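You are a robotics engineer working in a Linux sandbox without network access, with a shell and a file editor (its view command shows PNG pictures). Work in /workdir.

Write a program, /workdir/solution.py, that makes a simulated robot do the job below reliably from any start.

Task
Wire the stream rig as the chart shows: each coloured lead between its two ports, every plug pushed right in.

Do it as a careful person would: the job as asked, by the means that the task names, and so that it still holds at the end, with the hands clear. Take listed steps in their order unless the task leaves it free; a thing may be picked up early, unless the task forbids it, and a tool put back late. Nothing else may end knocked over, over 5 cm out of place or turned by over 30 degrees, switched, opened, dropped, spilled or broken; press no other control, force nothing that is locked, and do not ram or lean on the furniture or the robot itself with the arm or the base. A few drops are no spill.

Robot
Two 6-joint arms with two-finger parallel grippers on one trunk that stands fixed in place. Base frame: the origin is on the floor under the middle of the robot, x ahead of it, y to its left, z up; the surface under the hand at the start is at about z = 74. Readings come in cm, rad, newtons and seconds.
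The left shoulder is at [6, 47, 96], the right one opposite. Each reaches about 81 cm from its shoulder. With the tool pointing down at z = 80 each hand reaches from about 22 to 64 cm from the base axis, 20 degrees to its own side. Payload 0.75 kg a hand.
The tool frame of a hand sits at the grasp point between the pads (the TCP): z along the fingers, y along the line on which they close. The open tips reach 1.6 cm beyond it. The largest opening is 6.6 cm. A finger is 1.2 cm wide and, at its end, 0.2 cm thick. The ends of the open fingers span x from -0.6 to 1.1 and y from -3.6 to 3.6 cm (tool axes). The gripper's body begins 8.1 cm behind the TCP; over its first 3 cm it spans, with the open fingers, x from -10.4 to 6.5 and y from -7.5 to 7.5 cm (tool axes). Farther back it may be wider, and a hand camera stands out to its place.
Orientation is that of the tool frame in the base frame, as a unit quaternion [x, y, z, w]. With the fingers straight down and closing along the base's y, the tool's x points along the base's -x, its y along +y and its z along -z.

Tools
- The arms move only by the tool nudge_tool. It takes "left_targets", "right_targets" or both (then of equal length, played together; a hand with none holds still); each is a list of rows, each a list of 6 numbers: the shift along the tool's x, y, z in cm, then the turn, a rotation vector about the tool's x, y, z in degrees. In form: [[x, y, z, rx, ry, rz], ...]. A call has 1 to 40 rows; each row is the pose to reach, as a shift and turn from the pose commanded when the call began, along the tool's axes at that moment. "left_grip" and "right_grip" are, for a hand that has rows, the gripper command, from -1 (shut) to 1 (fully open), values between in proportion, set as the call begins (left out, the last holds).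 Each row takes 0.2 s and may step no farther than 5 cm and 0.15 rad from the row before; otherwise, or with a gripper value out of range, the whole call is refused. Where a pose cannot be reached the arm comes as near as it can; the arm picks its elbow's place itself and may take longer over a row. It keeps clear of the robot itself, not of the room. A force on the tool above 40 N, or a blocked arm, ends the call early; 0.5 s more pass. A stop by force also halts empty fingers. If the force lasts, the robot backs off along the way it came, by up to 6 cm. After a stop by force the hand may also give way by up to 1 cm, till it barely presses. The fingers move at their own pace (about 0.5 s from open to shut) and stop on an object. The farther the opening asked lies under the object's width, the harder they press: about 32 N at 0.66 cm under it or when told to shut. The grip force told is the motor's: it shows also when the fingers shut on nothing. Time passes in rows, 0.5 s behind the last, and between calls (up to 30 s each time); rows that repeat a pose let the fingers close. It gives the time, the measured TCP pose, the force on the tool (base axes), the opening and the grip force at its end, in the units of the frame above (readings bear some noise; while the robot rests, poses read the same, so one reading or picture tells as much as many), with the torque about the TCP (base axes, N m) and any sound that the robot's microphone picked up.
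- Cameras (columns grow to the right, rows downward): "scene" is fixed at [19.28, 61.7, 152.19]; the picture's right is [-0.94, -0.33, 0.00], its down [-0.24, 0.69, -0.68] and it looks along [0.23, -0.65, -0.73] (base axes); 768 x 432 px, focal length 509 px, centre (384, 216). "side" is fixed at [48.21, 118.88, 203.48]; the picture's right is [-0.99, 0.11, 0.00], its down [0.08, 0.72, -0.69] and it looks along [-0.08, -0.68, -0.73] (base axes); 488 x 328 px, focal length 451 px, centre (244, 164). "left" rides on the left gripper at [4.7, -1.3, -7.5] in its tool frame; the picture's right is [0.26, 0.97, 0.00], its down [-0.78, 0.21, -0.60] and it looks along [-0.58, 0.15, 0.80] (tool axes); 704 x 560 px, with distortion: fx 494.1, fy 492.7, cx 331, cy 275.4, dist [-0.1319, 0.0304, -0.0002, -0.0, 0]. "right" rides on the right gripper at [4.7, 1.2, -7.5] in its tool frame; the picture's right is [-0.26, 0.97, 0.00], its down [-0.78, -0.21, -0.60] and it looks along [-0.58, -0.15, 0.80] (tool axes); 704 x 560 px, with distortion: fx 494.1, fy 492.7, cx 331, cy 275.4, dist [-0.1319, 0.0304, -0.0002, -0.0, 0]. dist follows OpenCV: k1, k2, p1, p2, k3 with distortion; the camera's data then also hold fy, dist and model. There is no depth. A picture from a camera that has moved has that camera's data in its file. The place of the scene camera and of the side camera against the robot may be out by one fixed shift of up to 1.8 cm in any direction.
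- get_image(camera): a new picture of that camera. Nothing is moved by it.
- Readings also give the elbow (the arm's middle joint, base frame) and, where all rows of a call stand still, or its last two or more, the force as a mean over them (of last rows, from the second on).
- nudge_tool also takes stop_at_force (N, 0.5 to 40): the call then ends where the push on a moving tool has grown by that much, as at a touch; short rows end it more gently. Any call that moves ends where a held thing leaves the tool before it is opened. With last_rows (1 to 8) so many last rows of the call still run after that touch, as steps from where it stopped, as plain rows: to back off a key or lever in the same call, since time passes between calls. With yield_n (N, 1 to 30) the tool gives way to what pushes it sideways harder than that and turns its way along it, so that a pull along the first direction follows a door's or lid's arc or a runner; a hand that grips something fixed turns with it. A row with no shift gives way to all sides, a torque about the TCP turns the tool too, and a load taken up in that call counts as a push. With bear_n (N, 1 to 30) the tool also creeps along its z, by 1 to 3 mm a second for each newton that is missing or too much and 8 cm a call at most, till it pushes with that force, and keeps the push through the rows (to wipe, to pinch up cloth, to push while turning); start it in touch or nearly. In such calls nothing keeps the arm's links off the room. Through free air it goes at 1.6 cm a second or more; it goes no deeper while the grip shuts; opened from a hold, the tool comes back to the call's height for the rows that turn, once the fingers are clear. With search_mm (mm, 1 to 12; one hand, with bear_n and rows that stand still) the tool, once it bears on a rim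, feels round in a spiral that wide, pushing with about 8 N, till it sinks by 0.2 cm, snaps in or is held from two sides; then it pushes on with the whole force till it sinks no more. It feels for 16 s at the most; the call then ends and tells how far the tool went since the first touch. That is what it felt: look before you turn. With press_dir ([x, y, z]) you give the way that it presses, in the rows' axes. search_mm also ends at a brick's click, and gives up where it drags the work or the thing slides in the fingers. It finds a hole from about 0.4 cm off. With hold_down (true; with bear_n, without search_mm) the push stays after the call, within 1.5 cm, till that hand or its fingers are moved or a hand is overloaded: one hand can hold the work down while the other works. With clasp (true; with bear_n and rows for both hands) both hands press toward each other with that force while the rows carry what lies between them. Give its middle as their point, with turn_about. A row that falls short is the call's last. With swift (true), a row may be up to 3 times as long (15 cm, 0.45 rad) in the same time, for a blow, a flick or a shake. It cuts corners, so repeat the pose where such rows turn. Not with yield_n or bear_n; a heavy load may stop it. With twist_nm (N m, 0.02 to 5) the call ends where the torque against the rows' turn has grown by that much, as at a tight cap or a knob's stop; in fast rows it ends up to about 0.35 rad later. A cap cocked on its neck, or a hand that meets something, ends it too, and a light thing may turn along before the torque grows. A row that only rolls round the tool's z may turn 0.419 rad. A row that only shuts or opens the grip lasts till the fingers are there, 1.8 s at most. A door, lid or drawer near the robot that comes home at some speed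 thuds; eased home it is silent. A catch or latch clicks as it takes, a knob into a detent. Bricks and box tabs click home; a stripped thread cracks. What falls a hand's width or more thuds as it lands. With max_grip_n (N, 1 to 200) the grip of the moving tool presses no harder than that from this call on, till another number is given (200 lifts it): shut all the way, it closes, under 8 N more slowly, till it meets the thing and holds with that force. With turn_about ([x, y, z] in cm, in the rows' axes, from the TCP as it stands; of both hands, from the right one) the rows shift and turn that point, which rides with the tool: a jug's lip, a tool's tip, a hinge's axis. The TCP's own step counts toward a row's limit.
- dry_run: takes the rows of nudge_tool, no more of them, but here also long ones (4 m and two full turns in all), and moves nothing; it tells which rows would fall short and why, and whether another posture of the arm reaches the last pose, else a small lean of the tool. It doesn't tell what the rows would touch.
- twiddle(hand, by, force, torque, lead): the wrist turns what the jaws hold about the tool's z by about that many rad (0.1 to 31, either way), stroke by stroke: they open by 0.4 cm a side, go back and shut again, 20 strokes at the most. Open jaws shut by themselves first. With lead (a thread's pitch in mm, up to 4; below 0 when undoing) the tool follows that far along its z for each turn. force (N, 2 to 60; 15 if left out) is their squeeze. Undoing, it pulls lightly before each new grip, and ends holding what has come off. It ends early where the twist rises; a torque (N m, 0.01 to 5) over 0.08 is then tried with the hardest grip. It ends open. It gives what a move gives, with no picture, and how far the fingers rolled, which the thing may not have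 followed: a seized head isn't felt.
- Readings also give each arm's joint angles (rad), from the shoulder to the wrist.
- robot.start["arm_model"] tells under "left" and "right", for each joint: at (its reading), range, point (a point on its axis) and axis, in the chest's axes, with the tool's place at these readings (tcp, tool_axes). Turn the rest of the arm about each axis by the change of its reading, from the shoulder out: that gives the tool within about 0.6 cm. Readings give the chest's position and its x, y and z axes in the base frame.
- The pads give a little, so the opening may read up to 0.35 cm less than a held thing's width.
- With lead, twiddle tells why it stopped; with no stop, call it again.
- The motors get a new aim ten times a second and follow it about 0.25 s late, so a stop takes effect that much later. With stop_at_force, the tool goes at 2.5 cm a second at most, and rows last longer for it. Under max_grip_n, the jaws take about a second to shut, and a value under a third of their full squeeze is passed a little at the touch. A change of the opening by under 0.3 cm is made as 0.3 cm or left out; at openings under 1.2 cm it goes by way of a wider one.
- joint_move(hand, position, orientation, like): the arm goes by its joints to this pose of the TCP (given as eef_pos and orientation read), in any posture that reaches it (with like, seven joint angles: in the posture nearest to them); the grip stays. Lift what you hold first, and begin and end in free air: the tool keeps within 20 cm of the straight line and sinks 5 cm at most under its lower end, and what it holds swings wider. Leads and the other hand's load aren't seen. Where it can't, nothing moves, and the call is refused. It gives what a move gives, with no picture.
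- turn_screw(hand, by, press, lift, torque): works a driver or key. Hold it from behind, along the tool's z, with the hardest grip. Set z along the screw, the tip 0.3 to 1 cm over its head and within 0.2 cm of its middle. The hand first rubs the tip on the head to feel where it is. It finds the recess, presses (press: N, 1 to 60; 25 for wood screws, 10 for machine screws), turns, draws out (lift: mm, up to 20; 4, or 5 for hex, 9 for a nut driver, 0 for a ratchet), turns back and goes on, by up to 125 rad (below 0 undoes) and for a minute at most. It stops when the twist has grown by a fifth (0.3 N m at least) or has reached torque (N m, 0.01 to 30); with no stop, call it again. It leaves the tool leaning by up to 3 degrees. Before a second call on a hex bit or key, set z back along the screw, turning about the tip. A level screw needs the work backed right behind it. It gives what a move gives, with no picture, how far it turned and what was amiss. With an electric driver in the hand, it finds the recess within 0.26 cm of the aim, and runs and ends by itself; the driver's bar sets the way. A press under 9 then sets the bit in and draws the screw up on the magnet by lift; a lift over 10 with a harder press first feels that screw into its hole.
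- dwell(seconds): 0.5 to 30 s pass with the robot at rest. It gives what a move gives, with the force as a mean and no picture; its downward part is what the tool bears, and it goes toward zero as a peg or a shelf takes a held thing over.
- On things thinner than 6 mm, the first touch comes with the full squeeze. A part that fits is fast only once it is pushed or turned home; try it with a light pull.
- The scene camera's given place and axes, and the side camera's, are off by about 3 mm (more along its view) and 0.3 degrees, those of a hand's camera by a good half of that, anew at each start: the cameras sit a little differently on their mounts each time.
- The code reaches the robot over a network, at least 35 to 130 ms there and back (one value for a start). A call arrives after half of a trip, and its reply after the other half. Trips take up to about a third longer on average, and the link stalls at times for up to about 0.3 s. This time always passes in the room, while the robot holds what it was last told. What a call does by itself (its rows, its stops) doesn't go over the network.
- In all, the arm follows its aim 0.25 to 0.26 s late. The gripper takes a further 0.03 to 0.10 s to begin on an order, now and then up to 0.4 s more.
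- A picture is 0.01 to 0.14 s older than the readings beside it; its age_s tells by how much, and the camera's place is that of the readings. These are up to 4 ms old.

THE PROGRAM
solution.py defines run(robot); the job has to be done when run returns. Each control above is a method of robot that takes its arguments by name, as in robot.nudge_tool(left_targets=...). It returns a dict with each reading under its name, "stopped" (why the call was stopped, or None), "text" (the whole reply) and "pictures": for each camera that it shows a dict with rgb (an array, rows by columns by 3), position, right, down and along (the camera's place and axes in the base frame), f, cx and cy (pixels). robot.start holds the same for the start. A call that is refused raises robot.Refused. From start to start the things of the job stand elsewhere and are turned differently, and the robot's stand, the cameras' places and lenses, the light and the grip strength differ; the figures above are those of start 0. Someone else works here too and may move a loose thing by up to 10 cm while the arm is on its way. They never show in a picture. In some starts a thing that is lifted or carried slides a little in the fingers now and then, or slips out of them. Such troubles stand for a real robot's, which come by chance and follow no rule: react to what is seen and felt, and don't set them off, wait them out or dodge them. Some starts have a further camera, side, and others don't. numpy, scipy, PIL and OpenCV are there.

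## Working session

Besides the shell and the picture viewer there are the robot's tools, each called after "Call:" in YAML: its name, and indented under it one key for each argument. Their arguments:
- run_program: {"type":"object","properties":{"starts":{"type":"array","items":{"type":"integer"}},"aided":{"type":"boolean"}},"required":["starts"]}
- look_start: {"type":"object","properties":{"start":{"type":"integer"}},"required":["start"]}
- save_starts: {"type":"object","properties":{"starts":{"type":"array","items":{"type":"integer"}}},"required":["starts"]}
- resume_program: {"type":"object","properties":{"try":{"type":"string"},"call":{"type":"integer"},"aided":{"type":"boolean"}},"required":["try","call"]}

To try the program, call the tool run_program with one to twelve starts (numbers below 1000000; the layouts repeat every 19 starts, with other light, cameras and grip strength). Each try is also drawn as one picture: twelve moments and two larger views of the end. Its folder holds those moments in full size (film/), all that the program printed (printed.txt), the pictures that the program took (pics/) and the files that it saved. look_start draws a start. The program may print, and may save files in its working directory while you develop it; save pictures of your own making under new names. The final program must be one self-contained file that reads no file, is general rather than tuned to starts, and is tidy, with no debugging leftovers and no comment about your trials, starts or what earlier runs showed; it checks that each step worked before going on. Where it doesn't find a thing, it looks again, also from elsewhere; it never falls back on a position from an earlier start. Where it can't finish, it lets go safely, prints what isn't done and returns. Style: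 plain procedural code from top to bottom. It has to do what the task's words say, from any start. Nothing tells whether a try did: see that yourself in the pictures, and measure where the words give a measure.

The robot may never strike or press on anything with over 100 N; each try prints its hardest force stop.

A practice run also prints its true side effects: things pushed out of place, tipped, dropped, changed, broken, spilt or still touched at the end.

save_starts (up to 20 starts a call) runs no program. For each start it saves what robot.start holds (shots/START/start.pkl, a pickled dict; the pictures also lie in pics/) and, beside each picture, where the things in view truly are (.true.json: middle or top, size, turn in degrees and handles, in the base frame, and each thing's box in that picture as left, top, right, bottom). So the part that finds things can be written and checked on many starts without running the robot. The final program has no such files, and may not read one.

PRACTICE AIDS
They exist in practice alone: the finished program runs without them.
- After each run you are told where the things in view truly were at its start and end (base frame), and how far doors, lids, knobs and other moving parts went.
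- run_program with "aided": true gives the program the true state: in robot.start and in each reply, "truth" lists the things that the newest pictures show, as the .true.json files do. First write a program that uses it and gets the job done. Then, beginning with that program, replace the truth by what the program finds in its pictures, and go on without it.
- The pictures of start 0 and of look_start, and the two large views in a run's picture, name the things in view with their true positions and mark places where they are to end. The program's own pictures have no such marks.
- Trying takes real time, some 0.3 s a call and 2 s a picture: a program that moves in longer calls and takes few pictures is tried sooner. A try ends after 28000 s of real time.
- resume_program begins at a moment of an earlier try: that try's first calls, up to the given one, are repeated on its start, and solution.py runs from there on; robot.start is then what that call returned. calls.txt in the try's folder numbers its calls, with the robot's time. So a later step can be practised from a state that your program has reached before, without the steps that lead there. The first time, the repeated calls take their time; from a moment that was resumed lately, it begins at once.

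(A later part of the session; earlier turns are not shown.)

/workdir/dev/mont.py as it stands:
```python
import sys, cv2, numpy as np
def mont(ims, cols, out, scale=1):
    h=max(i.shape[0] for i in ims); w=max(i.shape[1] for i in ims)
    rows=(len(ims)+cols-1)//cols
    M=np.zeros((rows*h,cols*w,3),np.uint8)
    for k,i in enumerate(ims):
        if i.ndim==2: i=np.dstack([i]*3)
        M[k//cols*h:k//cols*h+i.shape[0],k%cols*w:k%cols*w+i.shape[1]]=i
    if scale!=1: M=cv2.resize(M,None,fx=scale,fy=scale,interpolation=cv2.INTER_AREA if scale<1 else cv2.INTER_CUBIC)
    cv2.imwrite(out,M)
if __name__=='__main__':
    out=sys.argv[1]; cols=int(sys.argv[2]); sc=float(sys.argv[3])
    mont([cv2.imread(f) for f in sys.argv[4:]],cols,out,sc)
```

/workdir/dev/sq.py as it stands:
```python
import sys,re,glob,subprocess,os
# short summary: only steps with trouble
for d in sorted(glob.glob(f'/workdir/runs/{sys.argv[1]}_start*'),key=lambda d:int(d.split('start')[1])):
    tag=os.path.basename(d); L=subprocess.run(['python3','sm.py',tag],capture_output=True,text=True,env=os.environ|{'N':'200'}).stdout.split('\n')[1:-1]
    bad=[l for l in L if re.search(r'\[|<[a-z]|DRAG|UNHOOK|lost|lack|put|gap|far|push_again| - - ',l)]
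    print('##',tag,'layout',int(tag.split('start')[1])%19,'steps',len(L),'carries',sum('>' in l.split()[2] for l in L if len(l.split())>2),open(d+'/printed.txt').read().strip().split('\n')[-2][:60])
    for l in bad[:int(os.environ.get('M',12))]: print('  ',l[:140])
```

Call:
run_program:
  starts: [89,77,99,129,65,97,63,60,71,73]

```text
start 89: the program ran to its end; ended at 1027 s after 733 calls; force stops 0; side effects: none; picture: runs/050_start89/film.png
truly, at the start (base frame, cm): blue lead middle [35.2, 26.7, 74.3]; blue plug middle [45.0, 31.0, 74.7], turned -80.0 degrees; blue plug middle [45.9, 25.9, 74.7], turned -80.0 degrees; red lead middle [28.5, 12.1, 74.3]; red plug middle [38.9, 12.5, 74.5], turned -103.0 degrees; red plug middle [37.7, 7.4, 74.5], turned -103.0 degrees; black lead middle [35.2, 0.5, 74.3]; black plug middle [44.4, 5.0, 74.6], turned -79.0 degrees; black plug middle [45.4, -0.1, 74.6], turned -79.0 degrees; purple lead middle [31.2, -14.6, 74.5]; purple plug middle [38.8, -7.4, 74.5], turned -59.0 degrees; purple plug middle [40.9, -11.6, 74.6], turned -57.0 degrees; yellow lead middle [31.9, -18.8, 74.3]; yellow plug middle [42.6, -17.7, 74.7], turned -96.0 degrees; yellow plug middle [41.0, -24.0, 74.7], turned -104.0 degrees; orange lead middle [25.5, -32.7, 74.3]
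truly, at the end (base frame, cm): blue lead middle [38.8, 16.8, 76.1]; blue plug middle [47.6, 27.1, 78.0], turned -88.0 degrees; blue plug middle [47.6, 6.4, 78.0], turned -90.0 degrees; red lead middle [38.7, 2.0, 77.0]; red plug middle [47.2, 12.4, 78.0], turned -90.0 degrees; red plug middle [47.2, -8.4, 78.0], turned -90.0 degrees; black lead middle [37.5, 19.8, 76.5]; black plug middle [47.2, 22.8, 78.0], turned -90.0 degrees; black plug middle [47.2, 16.8, 78.0], turned -90.0 degrees; purple lead middle [37.4, -16.1, 76.1]; purple plug middle [47.2, -12.8, 77.9], turned -90.0 degrees; purple plug middle [47.2, -18.8, 77.9], turned -90.0 degrees; yellow lead middle [37.7, -0.8, 76.1]; yellow plug middle [47.6, 2.0, 78.0], turned -90.0 degrees; yellow plug middle [47.6, -4.0, 78.0], turned -90.0 degrees; orange lead middle [38.3, -35.0, 76.6]
Setback: a finger landed on something beside the purple plug.
Every plug was seen to be home in its port.
real 1097s cpu 122s pics 121 rss 316

start 77: the program ran to its end; ended at 856 s after 588 calls; force stops 0; side effects: none; picture: runs/050_start77/film.png
truly, at the start (base frame, cm): blue lead middle [33.5, 28.0, 74.3]; blue plug middle [44.0, 26.2, 74.7], turned -114.0 degrees; blue plug middle [41.9, 21.4, 74.7], turned -114.0 degrees; red lead middle [34.5, 16.2, 74.3]; red plug middle [44.5, 13.5, 74.5], turned -120.0 degrees; red plug middle [41.9, 8.9, 74.5], turned -120.0 degrees; black lead middle [30.7, 0.0, 74.3]; black plug middle [40.4, 3.3, 74.6], turned -86.0 degrees; black plug middle [40.8, -1.9, 74.6], turned -86.0 degrees; purple lead middle [29.0, -11.3, 74.3]; purple plug middle [38.5, -7.2, 74.5], turned -81.0 degrees; purple plug middle [39.3, -12.3, 74.5], turned -81.0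 degrees; yellow lead middle [30.2, -23.5, 74.3]; yellow plug middle [38.7, -17.5, 74.7], turned -67.0 degrees; yellow plug middle [40.1, -21.1, 74.7], turned -63.0 degrees; orange lead middle [28.7, -33.1, 74.7]
truly, at the end (base frame, cm): blue lead middle [38.8, 16.9, 76.2]; blue plug middle [47.6, 27.2, 78.0], turned -90.0 degrees; blue plug middle [47.6, 6.4, 78.0], turned -90.0 degrees; red lead middle [38.7, 2.0, 76.8]; red plug middle [47.2, 12.4, 78.0], turned -90.0 degrees; red plug middle [47.2, -8.4, 78.0], turned -90.0 degrees; black lead middle [37.5, 19.6, 76.5]; black plug middle [47.2, 22.8, 78.1], turned -90.0 degrees; black plug middle [47.2, 16.8, 78.0], turned -90.0 degrees; purple lead middle [37.3, -15.8, 76.1]; purple plug middle [47.2, -12.8, 77.9], turned -90.0 degrees; purple plug middle [47.2, -18.8, 78.0], turned -90.0 degrees; yellow lead middle [37.7, -0.9, 76.1]; yellow plug middle [47.6, 2.0, 78.0], turned -90.0 degrees; yellow plug middle [47.6, -4.0, 78.0], turned -90.0 degrees; orange lead middle [38.4, -34.9, 77.0]
Every plug was seen to be home in its port.
real 921s cpu 91s pics 98 rss 285

start 99: the program ran to its end; ended at 1070 s after 717 calls; force stops 0; side effects: none; picture: runs/050_start99/film.png
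truly, at the start (base frame, cm): blue lead middle [39.7, 26.7, 74.5]; blue plug middle [47.6, 26.3, 74.7], turned -75.0 degrees; blue plug middle [48.9, 21.3, 74.7], turned -76.0 degrees; red lead middle [31.1, 28.1, 74.3]; red plug middle [40.9, 24.6, 74.5], turned -125.0 degrees; red plug middle [37.9, 20.3, 74.5], turned -125.0 degrees; black lead middle [35.6, 8.4, 74.3]; black plug middle [44.3, 13.8, 74.6], turned -73.0 degrees; black plug middle [45.8, 8.8, 74.6], turned -73.0 degrees; purple lead middle [34.4, 0.5, 74.4]; purple plug middle [44.8, 2.0, 74.5], turned -95.0 degrees; purple plug middle [44.1, -3.2, 74.6], turned -96.0 degrees; yellow lead middle [41.4, -2.0, 74.3]; yellow plug middle [51.6, 0.4, 74.7], turned -91.0 degrees; yellow plug middle [51.5, -4.8, 74.7], turned -91.0 degrees; orange lead middle [39.2, -19.0, 74.3]
truly, at the end (base frame, cm): blue lead middle [44.7, 28.0, 76.4]; blue plug middle [52.6, 37.2, 78.0], turned -90.0 degrees; blue plug middle [52.6, 16.4, 78.0], turned -90.0 degrees; red lead middle [43.7, 12.0, 76.7]; red plug middle [52.2, 22.4, 78.0], turned -90.0 degrees; red plug middle [52.2, 1.6, 78.0], turned -90.0 degrees; black lead middle [42.5, 29.7, 76.5]; black plug middle [52.2, 32.8, 78.0], turned -90.0 degrees; black plug middle [52.2, 26.8, 78.0], turned -90.0 degrees; purple lead middle [42.3, -5.7, 76.1]; purple plug middle [52.2, -2.8, 78.0], turned -90.0 degrees; purple plug middle [52.2, -8.8, 78.0], turned -90.0 degrees; yellow lead middle [42.7, 9.0, 76.1]; yellow plug middle [52.6, 12.0, 78.0], turned -90.0 degrees; yellow plug middle [52.6, 6.0, 78.0], turned -90.0 degrees; orange lead middle [43.2, -25.1, 76.7]
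Setback: the blue cable was not pinched properly.
Every plug was seen to be home in its port.
real 1124s cpu 112s pics 114 rss 290

start 129: the program ran to its end; ended at 1113 s after 809 calls; force stops 0; side effects: none; picture: runs/050_start129/film.png
truly, at the start (base frame, cm): blue lead middle [36.3, 17.8, 74.3]; blue plug middle [46.6, 16.0, 74.7], turned -109.0 degrees; blue plug middle [44.9, 11.1, 74.7], turned -109.0 degrees; red lead middle [25.1, 7.7, 74.3]; red plug middle [33.1, 14.3, 74.5], turned -65.0 degrees; red plug middle [35.3, 9.6, 74.5], turned -65.0 degrees; black lead middle [35.3, 5.3, 74.3]; black plug middle [45.9, 5.0, 74.6], turned -126.0 degrees; black plug middle [42.8, 0.8, 74.6], turned -126.0 degrees; purple lead middle [28.4, -9.6, 74.3]; purple plug middle [38.6, -7.4, 74.5], turned -92.0 degrees; purple plug middle [38.4, -12.5, 74.5], turned -92.0 degrees; yellow lead middle [26.8, -17.8, 74.3]; yellow plug middle [37.2, -17.0, 74.7], turned -100.0 degrees; yellow plug middle [36.3, -22.1, 74.7], turned -100.0 degrees; orange lead middle [25.3, -36.1, 74.3]
truly, at the end (base frame, cm): blue lead middle [38.9, 17.1, 76.0]; blue plug middle [47.6, 27.2, 78.0], turned -90.0 degrees; blue plug middle [47.6, 6.4, 78.0], turned -90.0 degrees; red lead middle [38.8, 2.3, 76.3]; red plug middle [47.2, 12.4, 77.9], turned -89.0 degrees; red plug middle [47.2, -8.4, 78.0], turned -91.0 degrees; black lead middle [38.1, 17.4, 76.6]; black plug middle [47.2, 22.8, 78.0], turned -90.0 degrees; black plug middle [47.2, 16.8, 78.1], turned -90.0 degrees; purple lead middle [37.3, -15.8, 76.3]; purple plug middle [47.2, -12.8, 78.0], turned -90.0 degrees; purple plug middle [47.2, -18.8, 78.0], turned -90.0 degrees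; yellow lead middle [37.7, -0.8, 76.2]; yellow plug middle [47.6, 2.0, 78.0], turned -90.0 degrees; yellow plug middle [47.6, -4.0, 78.0], turned -90.0 degrees; orange lead middle [38.4, -35.0, 76.1]
Setback: a finger landed on something beside the red plug.
Setback: a finger landed on something beside the yellow plug.
Every plug was seen to be home in its port.
real 1204s cpu 129s pics 133 rss 306

start 65: the program ran to its end; ended at 1014 s after 725 calls; force stops 0; side effects: none; picture: runs/050_start65/film.png
truly, at the start (base frame, cm): blue lead middle [35.4, 29.9, 74.3]; blue plug middle [46.1, 29.6, 74.7], turned -106.0 degrees; blue plug middle [44.7, 24.6, 74.7], turned -106.0 degrees; red lead middle [34.2, 11.9, 74.3]; red plug middle [43.3, 16.7, 74.5], turned -75.0 degrees; red plug middle [44.6, 11.7, 74.5], turned -75.0 degrees; black lead middle [26.0, 2.8, 74.4]; black plug middle [34.9, 8.2, 74.6], turned -72.0 degrees; black plug middle [35.9, 3.5, 74.7], turned -70.0 degrees; purple lead middle [36.0, 3.6, 74.3]; purple plug middle [46.0, 6.7, 74.5], turned -87.0 degrees; purple plug middle [46.2, 1.5, 74.5], turned -87.0 degrees; yellow lead middle [33.9, -16.7, 74.3]; yellow plug middle [42.2, -10.3, 74.7], turned -66.0 degrees; yellow plug middle [44.3, -15.1, 74.7], turned -66.0 degrees; orange lead middle [31.6, -24.3, 74.3]
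truly, at the end (base frame, cm): blue lead middle [38.8, 21.8, 76.1]; blue plug middle [47.6, 32.2, 78.0], turned -89.0 degrees; blue plug middle [47.6, 11.4, 78.0], turned -90.0 degrees; red lead middle [38.7, 7.2, 76.6]; red plug middle [47.2, 17.4, 77.9], turned -90.0 degrees; red plug middle [47.2, -3.4, 77.9], turned -91.0 degrees; black lead middle [37.5, 25.0, 76.3]; black plug middle [47.2, 27.8, 78.1], turned -90.0 degrees; black plug middle [47.1, 21.8, 78.0], turned -90.0 degrees; purple lead middle [37.3, -10.8, 76.1]; purple plug middle [47.2, -7.8, 77.9], turned -90.0 degrees; purple plug middle [47.2, -13.8, 77.9], turned -90.0 degrees; yellow lead middle [37.7, 4.0, 76.0]; yellow plug middle [47.6, 7.0, 78.0], turned -90.0 degrees; yellow plug middle [47.6, 1.0, 78.0], turned -90.0 degrees; orange lead middle [38.3, -30.0, 76.4]
Setback: the orange cable was not pinched properly.
Setback: a finger landed on something beside the black plug.
Setback: stopped in row 1 (left hand): the held thing left the tool; the commanded pose is now the measured one.
Every plug was seen to be home in its port.
real 1089s cpu 125s pics 117 rss 288

start 97: the program ran to its end; ended at 1013 s after 708 calls; force stops 0; side effects: none; picture: runs/050_start97/film.png
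truly, at the start (base frame, cm): blue lead middle [34.5, 26.9, 74.3]; blue plug middle [45.0, 28.6, 74.7], turned -95.0 degrees; blue plug middle [44.6, 23.4, 74.7], turned -95.0 degrees; red lead middle [39.9, 16.7, 74.3]; red plug middle [50.3, 16.5, 74.5], turned -106.0 degrees; red plug middle [48.9, 11.5, 74.5], turned -106.0 degrees; black lead middle [39.3, 3.1, 74.3]; black plug middle [49.5, 3.5, 74.6], turned -103.0 degrees; black plug middle [48.4, -1.6, 74.6], turned -103.0 degrees; purple lead middle [33.9, -11.0, 74.3]; purple plug middle [44.1, -8.0, 74.5], turned -84.0 degrees; purple plug middle [43.9, -13.6, 74.8], turned -90.0 degrees; yellow lead middle [40.5, -16.6, 74.4]; yellow plug middle [50.7, -18.8, 74.7], turned -117.0 degrees; yellow plug middle [48.4, -23.5, 74.7], turned -117.0 degrees; orange lead middle [35.6, -32.0, 74.3]
truly, at the end (base frame, cm): blue lead middle [43.7, 16.8, 76.6]; blue plug middle [52.6, 27.2, 78.0], turned -89.0 degrees; blue plug middle [52.6, 6.4, 78.0], turned -90.0 degrees; red lead middle [43.7, 2.0, 76.7]; red plug middle [52.2, 12.4, 77.9], turned -90.0 degrees; red plug middle [52.2, -8.4, 78.0], turned -91.0 degrees; black lead middle [42.4, 19.8, 76.9]; black plug middle [52.2, 22.8, 78.0], turned -90.0 degrees; black plug middle [52.2, 16.8, 78.1], turned -90.0 degrees; purple lead middle [42.3, -15.8, 76.1]; purple plug middle [52.2, -12.8, 78.0], turned -90.0 degrees; purple plug middle [52.2, -18.8, 78.0], turned -90.0 degrees; yellow lead middle [42.7, -0.7, 76.1]; yellow plug middle [52.6, 2.0, 78.0], turned -90.0 degrees; yellow plug middle [52.6, -4.0, 78.0], turned -90.0 degrees; orange lead middle [43.3, -34.9, 76.5]
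Setback: the yellow plug is out of reach.
Every plug was seen to be home in its port.
real 1104s cpu 123s pics 115 rss 284

start 63: the program ran to its end; ended at 859 s after 605 calls; force stops 0; side effects: none; picture: runs/050_start63/film.png
truly, at the start (base frame, cm): blue lead middle [26.9, 25.7, 74.3]; blue plug middle [37.2, 28.8, 74.7], turned -88.0 degrees; blue plug middle [37.4, 23.6, 74.7], turned -88.0 degrees; red lead middle [35.7, 31.2, 74.4]; red plug middle [46.0, 31.4, 74.5], turned -104.0 degrees; red plug middle [44.7, 26.3, 74.5], turned -104.0 degrees; black lead middle [36.1, 16.0, 74.3]; black plug middle [46.1, 18.4, 74.6], turned -91.0 degrees; black plug middle [46.0, 13.2, 74.6], turned -91.0 degrees; purple lead middle [34.4, 2.6, 74.3]; purple plug middle [43.5, 7.7, 74.5], turned -75.0 degrees; purple plug middle [44.8, 2.6, 74.5], turned -75.0 degrees; yellow lead middle [27.2, -1.0, 74.4]; yellow plug middle [37.6, -2.0, 74.7], turned -108.0 degrees; yellow plug middle [35.8, -7.0, 74.7], turned -112.0 degrees; orange lead middle [33.9, -10.4, 74.3]
truly, at the end (base frame, cm): blue lead middle [38.6, 31.8, 76.8]; blue plug middle [47.5, 42.1, 78.0], turned -88.0 degrees; blue plug middle [47.6, 21.4, 78.0], turned -90.0 degrees; red lead middle [38.6, 17.0, 76.9]; red plug middle [47.1, 27.3, 77.9], turned -88.0 degrees; red plug middle [47.2, 6.6, 77.9], turned -90.0 degrees; black lead middle [37.5, 34.7, 76.3]; black plug middle [47.2, 37.8, 78.0], turned -90.0 degrees; black plug middle [47.1, 31.8, 78.0], turned -90.0 degrees; purple lead middle [37.3, -0.7, 76.2]; purple plug middle [47.2, 2.2, 78.0], turned -90.0 degrees; purple plug middle [47.2, -3.8, 78.0], turned -90.0 degrees; yellow lead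 middle [37.7, 14.1, 76.2]; yellow plug middle [47.6, 17.0, 78.0], turned -90.0 degrees; yellow plug middle [47.6, 11.0, 78.0], turned -90.0 degrees; orange lead middle [38.2, -19.8, 76.9]
Every plug was seen to be home in its port.
real 932s cpu 97s pics 100 rss 298

start 60: the program ran to its end; ended at 1850 s after 1193 calls; force stops 0; side effects: none; picture: runs/050_start60/film.png
truly, at the start (base frame, cm): blue lead middle [34.9, 37.3, 74.3]; blue plug middle [45.3, 34.6, 74.7], turned -118.0 degrees; blue plug middle [42.8, 30.0, 74.7], turned -118.0 degrees; red lead middle [33.3, 17.5, 74.3]; red plug middle [43.5, 19.4, 74.5], turned -94.0 degrees; red plug middle [43.1, 14.2, 74.5], turned -94.0 degrees; black lead middle [26.1, 9.2, 74.4]; black plug middle [36.5, 10.1, 74.6], turned -100.0 degrees; black plug middle [35.1, 4.1, 74.7], turned -105.0 degrees; purple lead middle [36.1, 3.9, 74.3]; purple plug middle [46.5, 4.3, 74.5], turned -102.0 degrees; purple plug middle [45.4, -0.8, 74.5], turned -102.0 degrees; yellow lead middle [33.6, -4.3, 74.3]; yellow plug middle [43.8, -6.4, 74.7], turned -116.0 degrees; yellow plug middle [41.6, -11.1, 74.7], turned -116.0 degrees; orange lead middle [28.6, -20.6, 74.3]
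truly, at the end (base frame, cm): blue lead middle [38.6, 21.9, 76.8]; blue plug middle [47.6, 32.2, 78.0], turned -89.0 degrees; blue plug middle [47.6, 11.4, 78.0], turned -90.0 degrees; red lead middle [38.8, 7.2, 76.5]; red plug middle [47.2, 17.4, 77.9], turned -90.0 degrees; red plug middle [47.2, -3.4, 78.0], turned -91.0 degrees; black lead middle [37.6, 25.1, 76.1]; black plug middle [47.2, 27.8, 78.0], turned -91.0 degrees; black plug middle [47.2, 21.8, 77.9], turned -90.0 degrees; purple lead middle [37.3, -10.7, 76.2]; purple plug middle [47.2, -7.8, 78.0], turned -90.0 degrees; purple plug middle [47.2, -13.8, 78.0], turned -90.0 degrees; yellow lead middle [38.0, 3.8, 75.7]; yellow plug middle [47.5, 7.0, 78.0], turned -90.0 degrees; yellow plug middle [47.6, 1.0, 78.0], turned -89.0 degrees; orange lead middle [38.2, -30.0, 76.5]
Setback: the yellow cable was not pinched properly.
Setback: the yellow cable was not pinched properly.
Setback: the yellow cable was not pinched properly.
Setback: the yellow cable was not pinched properly.
Setback: the yellow cable was not pinched properly.
Setback: the yellow cable was not pinched properly.
Setback: the yellow cable was not pinched properly.
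Setback: the yellow cable was not pinched properly.
Setback: the yellow cable was not pinched properly.
Setback: the yellow cable was not pinched properly.
Setback: the yellow cable was not pinched properly.
Setback: the yellow plug is not where it was seen.
Setback: the yellow plug is not where it was seen.
Setback: the left hand can't reach [-2.4 -0.3  5. ].
Setback: a finger landed on something beside the blue plug.
Every plug was seen to be home in its port.
real 1872s cpu 256s pics 201 rss 338

start 71: the program ran to its end; ended at 905 s after 665 calls; force stops 0; side effects: none; picture: runs/050_start71/film.png
truly, at the start (base frame, cm): blue lead middle [31.1, 36.1, 74.3]; blue plug middle [41.8, 36.7, 74.7], turned -101.0 degrees; blue plug middle [40.9, 31.6, 74.7], turned -101.0 degrees; red lead middle [40.9, 18.4, 74.3]; red plug middle [49.7, 23.9, 74.5], turned -72.0 degrees; red plug middle [51.3, 18.9, 74.5], turned -72.0 degrees; black lead middle [34.3, 9.9, 74.3]; black plug middle [43.1, 15.1, 74.6], turned -74.0 degrees; black plug middle [44.5, 10.1, 74.6], turned -74.0 degrees; purple lead middle [35.1, 1.4, 74.3]; purple plug middle [45.0, 4.4, 74.5], turned -87.0 degrees; purple plug middle [45.3, -0.8, 74.5], turned -87.0 degrees; yellow lead middle [36.2, -6.5, 74.3]; yellow plug middle [46.5, -4.5, 74.7], turned -93.0 degrees; yellow plug middle [46.2, -9.7, 74.7], turned -93.0 degrees; orange lead middle [39.2, -22.1, 74.3]
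truly, at the end (base frame, cm): blue lead middle [43.7, 26.8, 76.5]; blue plug middle [52.6, 37.2, 78.0], turned -90.0 degrees; blue plug middle [52.6, 16.4, 78.0], turned -90.0 degrees; red lead middle [43.8, 12.1, 76.7]; red plug middle [52.2, 22.4, 78.0], turned -90.0 degrees; red plug middle [52.2, 1.7, 78.0], turned -90.0 degrees; black lead middle [42.5, 29.8, 76.7]; black plug middle [52.2, 32.8, 78.0], turned -90.0 degrees; black plug middle [52.2, 26.8, 78.1], turned -90.0 degrees; purple lead middle [42.3, -5.8, 76.1]; purple plug middle [52.2, -2.8, 77.9], turned -90.0 degrees; purple plug middle [52.2, -8.8, 78.0], turned -90.0 degrees; yellow lead middle [42.7, 9.1, 76.1]; yellow plug middle [52.6, 12.0, 78.0], turned -90.0 degrees; yellow plug middle [52.6, 6.0, 78.0], turned -90.0 degrees; orange lead middle [43.2, -24.6, 77.6]
Every plug was seen to be home in its port.
real 1054s cpu 105s pics 109 rss 282

start 73: the program ran to its end; ended at 1008 s after 682 calls; force stops 0; side effects: none; picture: runs/050_start73/film.png
truly, at the start (base frame, cm): blue lead middle [39.7, 34.0, 74.3]; blue plug middle [50.4, 33.6, 74.7], turned -106.0 degrees; blue plug middle [48.9, 28.6, 74.7], turned -106.0 degrees; red lead middle [32.8, 17.7, 74.3]; red plug middle [41.6, 23.0, 74.5], turned -72.0 degrees; red plug middle [43.2, 18.2, 74.5], turned -77.0 degrees; black lead middle [41.4, 12.9, 74.3]; black plug middle [51.4, 14.6, 74.6], turned -95.0 degrees; black plug middle [51.0, 9.5, 74.6], turned -95.0 degrees; purple lead middle [35.0, 0.3, 74.3]; purple plug middle [45.1, 3.0, 74.5], turned -89.0 degrees; purple plug middle [45.2, -2.2, 74.5], turned -89.0 degrees; yellow lead middle [38.7, -9.2, 74.3]; yellow plug middle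 [49.0, -7.5, 74.7], turned -95.0 degrees; yellow plug middle [48.6, -12.7, 74.7], turned -95.0 degrees; orange lead middle [38.7, -16.1, 74.3]
truly, at the end (base frame, cm): blue lead middle [43.8, 26.5, 76.3]; blue plug middle [52.6, 37.2, 78.0], turned -90.0 degrees; blue plug middle [52.6, 16.4, 78.0], turned -90.0 degrees; red lead middle [43.9, 12.1, 76.2]; red plug middle [52.2, 22.4, 78.0], turned -89.0 degrees; red plug middle [52.2, 1.6, 78.0], turned -90.0 degrees; black lead middle [42.4, 29.9, 76.7]; black plug middle [52.2, 32.8, 78.1], turned -90.0 degrees; black plug middle [52.2, 26.8, 78.0], turned -90.0 degrees; purple lead middle [42.3, -5.8, 76.3]; purple plug middle [52.2, -2.8, 78.0], turned -90.0 degrees; purple plug middle [52.2, -8.8, 78.0], turned -90.0 degrees; yellow lead middle [42.7, 8.9, 76.4]; yellow plug middle [52.6, 12.0, 78.0], turned -90.0 degrees; yellow plug middle [52.6, 6.0, 78.0], turned -90.0 degrees; orange lead middle [43.2, -25.0, 76.7]
Every plug was seen to be home in its port.
real 1102s cpu 106s pics 109 rss 287
```

```bash
cd /workdir; mkdir -p old/src_050; cp src/*.py old/src_050/; cd dev; M=40 python3 sq.py 050; grep -h CROSSED ../runs/050_*/trace.txt | sort | uniq -c; grep -c "AMISS BUG" ../runs/050_*/trace.txt
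```

```text
## 050_start60 layout 3 steps 45 carries 7 Every plug was seen to be home in its port.
   192s black -28,13>28 #4 P<K l
   455s Yr(-1.0,12.2,84;0.90) #10 G<P DRAG r [48:pinch]
   480s Yr(-1.7,11.9,67;0.97) #11 G<P DRAG r [50:pinch]
   505s Yr(-3.3,11.6,72;0.97) #12 G<P DRAG l [52:pinch]
   535s Yr(-3.3,11.6,69;0.97) #13 G<P DRAG l [54:pinch]
   556s Yr(-3.5,11.6,72;0.97) #14 G<P DRAG l [56:pinch]
   588s Yr(-3.0,11.6,73;0.97) #15 G<P DRAG r [58:pinch]
   614s Yr(-3.7,11.6,74;0.97) #16 G<P DRAG r [60:pinch]
   639s Yr(-4.8,11.6,73;0.96) #17 G<P DRAG l [62:pinch]
   670s Yr(-4.5,11.6,73;0.97) #18 G<P DRAG l [64:pinch]
   692s Yr(-4.4,11.6,76;0.97) #19 G<P DRAG r [66:pinch]
   756s Kr(-2.9,26.4,1;0.53) #21 G<P DRAG l
   782s Kr(-2.9,24.1,-6;0.53) #22 G<P l15 put-10.0,24.8,-3
   852s Yr(-4.4,11.6,71;0.96) #24 G<P DRAG l [83:pinch]
   873s Yr(-4.6,11.6,74;0.96) #25 G<P DRAG l
   910s Yr(-9.2,12.1,85;0.94) #26 G<P [88:gone]
   926s Yr(-9.2,12.1,85;0.74) #27 G<P [91:gone] lack[yellow] g0
   974s Yr(-8.9,8.6,51;0.00) #28 G<P,lostYr DRAG l lack[yellow] g0
   1033s Yr(-9.6,9.3,47;0.00) #29 P<G,lostYr DRAG l
   1069s Yr(-10.9,13.3,94;0.99) #30 G<P DRAG l lack[yellow] g0
   1135s Yr(-10.7,9.9,47;0.00) #31 G<P,lostYr DRAG l
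   1171s Yr(-12.0,13.1,97;0.99) #32 G<P l10 put-10.0,5.0,48
   1252s Pl(-9.0,-13.4,-6;0.98) #34 G<P r15 - - - +
   1465s Rr(-9.7,6.9,-43;0.99) #38 Y<R l30 - - - - - [163:can't reach [-2.4 -0.3 5. ]] putNone
   1574s Rr(-7.8,1.9,-43;0.99) #39 Y<R r15 - - - - +
   1739s Br(-8.5,16.1,-14;0.97) #42 R<B l15 [186:a finger landed on something besid]
   1757s Br(-10.1,14.0,-69;0.98) #43 R<B l10 put-10.0,14.4,-34
## 050_start63 layout 6 steps 19 carries 5 Every plug was seen to be home in its port.
   38s black -19,9>33 #0 B<R,P<Y l
## 050_start65 layout 8 steps 25 carries 8 Every plug was seen to be home in its port.
   108s orange -23,-22>-33 #2 P<K r [15:pinch]
   322s black -28,4>26 #8 O<R,P<K,R<O l
   490s Kl(-12.0,24.7,-18;0.70) #12 B<K,O<R,R<O l0 [54:a finger landed on something besid]
   780s Kl(-11.8,24.3,-18;0.74) #19 B<K,Y<R l0 put-10.0,27.3,-9
   804s Kl(-9.8,27.1,-11;0.96) #20 B<K,Y<R l10 <thud> [88:stop 1 (left ] putNone
## 050_start71 layout 14 steps 20 carries 6 Every plug was seen to be home in its port.
   36s black -25,6>27 #0 l
   314s Pl(-7.9,1.6,43;0.98) #7 G<O,O<G r30 - - +
   384s black -26,27>-10 #8 G<O,O<G l
   685s black -26,-12>32 #15 G<O,O<G,P<K l
## 050_start73 layout 16 steps 21 carries 7 Every plug was seen to be home in its port.
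   72s Pr(-8.6,-4.2,1;0.98) #1 G<Y r15 - - +
   209s black -19,11>-10 #3 G<Y l
   601s black -26,-11>32 #12 P<K l
## 050_start77 layout 1 steps 18 carries 4 Every plug was seen to be home in its port.
   176s black -24,8>32 #3 R<B l
## 050_start89 layout 13 steps 24 carries 7 Every plug was seen to be home in its port.
   36s blue -20,33>32 #0 Y<P l lack[blue] g0 g0
   93s blue -32,30>27 #1 Y<P,lostBr l
   287s black -20,7>32 #6 R<B l
   580s Pr(-12.3,-2.3,-8;0.88) #13 K<B,B<K,R<B r15 [64:a finger landed on something besid]
   600s Pr(-12.3,-2.4,-8;0.95) #14 K<B,B<K,R<B r15 put-10.0,-5.4,-3
   809s Rr(-10.9,15.4,-13;0.99) #19 K<B,B<K,R<B l15 put-10.0,7.8,-6
## 050_start97 layout 2 steps 23 carries 6 Every plug was seen to be home in its port.
   37s UNHOOK Pr(-9.8,-5.8,-0;0.98) #0 P<Y,Y<P r15 put-11.0,-9.5,-28
   63s black -21,13>15 #1 P<Y l
   254s Yl(-10.9,6.9,1;0.99) #6 [31:is out of reach]
   412s Yl(-4.5,9.8,12;0.99) #10 r35 put-6.5,10.0,6
   451s black -26,14>-33 #11 r
   859s black -26,-32>10 #20 K<O,O<K r
## 050_start99 layout 4 steps 22 carries 8 Every plug was seen to be home in its port.
   128s black -24,5>33 #2 Y<B,Y<P l
   257s blue -25,-18>32 #5 Y<B,Y<P l [29:pinch]
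   473s Rr(-9.9,15.1,4;0.99) #10 l35 - - +
## 050_start129 layout 15 steps 25 carries 7 Every plug was seen to be home in its port.
   258s black -19,14>-10 #5 O<G,O<Y r
   437s black -26,-12>18 #9 O<G,O<Y,P<R,Y<O r
   753s Rr(-10.4,9.6,25;0.82) #16 O<Y,Y<O r15 [85:a finger landed on something besid]
   774s Rr(-10.3,9.6,27;0.99) #17 O<Y,Y<O r15 put-10.0,6.6,13
   798s Rr(-9.9,6.8,13;0.99) #18 O<Y,Y<O r15 - - - +
   962s Yr(-9.5,5.8,4;0.81) #21 R<Y r15 [111:a finger landed on something besid]
   1022s Yr(-3.5,5.1,-15;0.99) #23 R<Y r20 put-6.5,4.0,-7
      7    CROSSED orange
../runs/050_start129/trace.txt:0
../runs/050_start60/trace.txt:0
../runs/050_start63/trace.txt:0
../runs/050_start65/trace.txt:0
../runs/050_start71/trace.txt:0
../runs/050_start73/trace.txt:0
../runs/050_start77/trace.txt:0
../runs/050_start89/trace.txt:0
../runs/050_start97/trace.txt:0
../runs/050_start99/trace.txt:0
```

```bash
cd /workdir/dev; grep -c CROSSED ../runs/050_*/trace.txt; N=200 python3 sm.py 050_start60 | head -16; python3 tb.py 3 050_start60:6,7,8,9,10,11,19,20,24,26,30,32
```

```text
../runs/050_start129/trace.txt:0
../runs/050_start60/trace.txt:0
../runs/050_start63/trace.txt:0
../runs/050_start65/trace.txt:0
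../runs/050_start71/trace.txt:0
../runs/050_start73/trace.txt:0
../runs/050_start77/trace.txt:7
../runs/050_start89/trace.txt:0
../runs/050_start97/trace.txt:0
../runs/050_start99/trace.txt:0
#### 050_start60
36s orange -26,-15>-22 #0 P<K r
74s green -28,-30>-14 #1 P<K r
108s Or(-11.7,-26.1,8;0.99) #2 P<K r0 +
147s Ol(-10.4,-20.2,52;0.98) #3 P<K r0 +
192s black -28,13>28 #4 P<K l
225s Gr(-13.8,-14.7,-12;0.98) #5 r15 +
267s Gl(-11.2,-19.4,100;0.80) #6 G<O,O<G r15 +
316s purple -19,8>-15 #7 r
357s yellow -21,1>10 #8 G<P r
395s Yl(-13.5,4.9,-57;0.65) #9 G<P l15 - +
455s Yr(-1.0,12.2,84;0.90) #10 G<P DRAG r [48:pinch]
480s Yr(-1.7,11.9,67;0.97) #11 G<P DRAG r [50:pinch]
505s Yr(-3.3,11.6,72;0.97) #12 G<P DRAG l [52:pinch]
535s Yr(-3.3,11.6,69;0.97) #13 G<P DRAG l [54:pinch]
556s Yr(-3.5,11.6,72;0.97) #14 G<P DRAG l [56:pinch]
```

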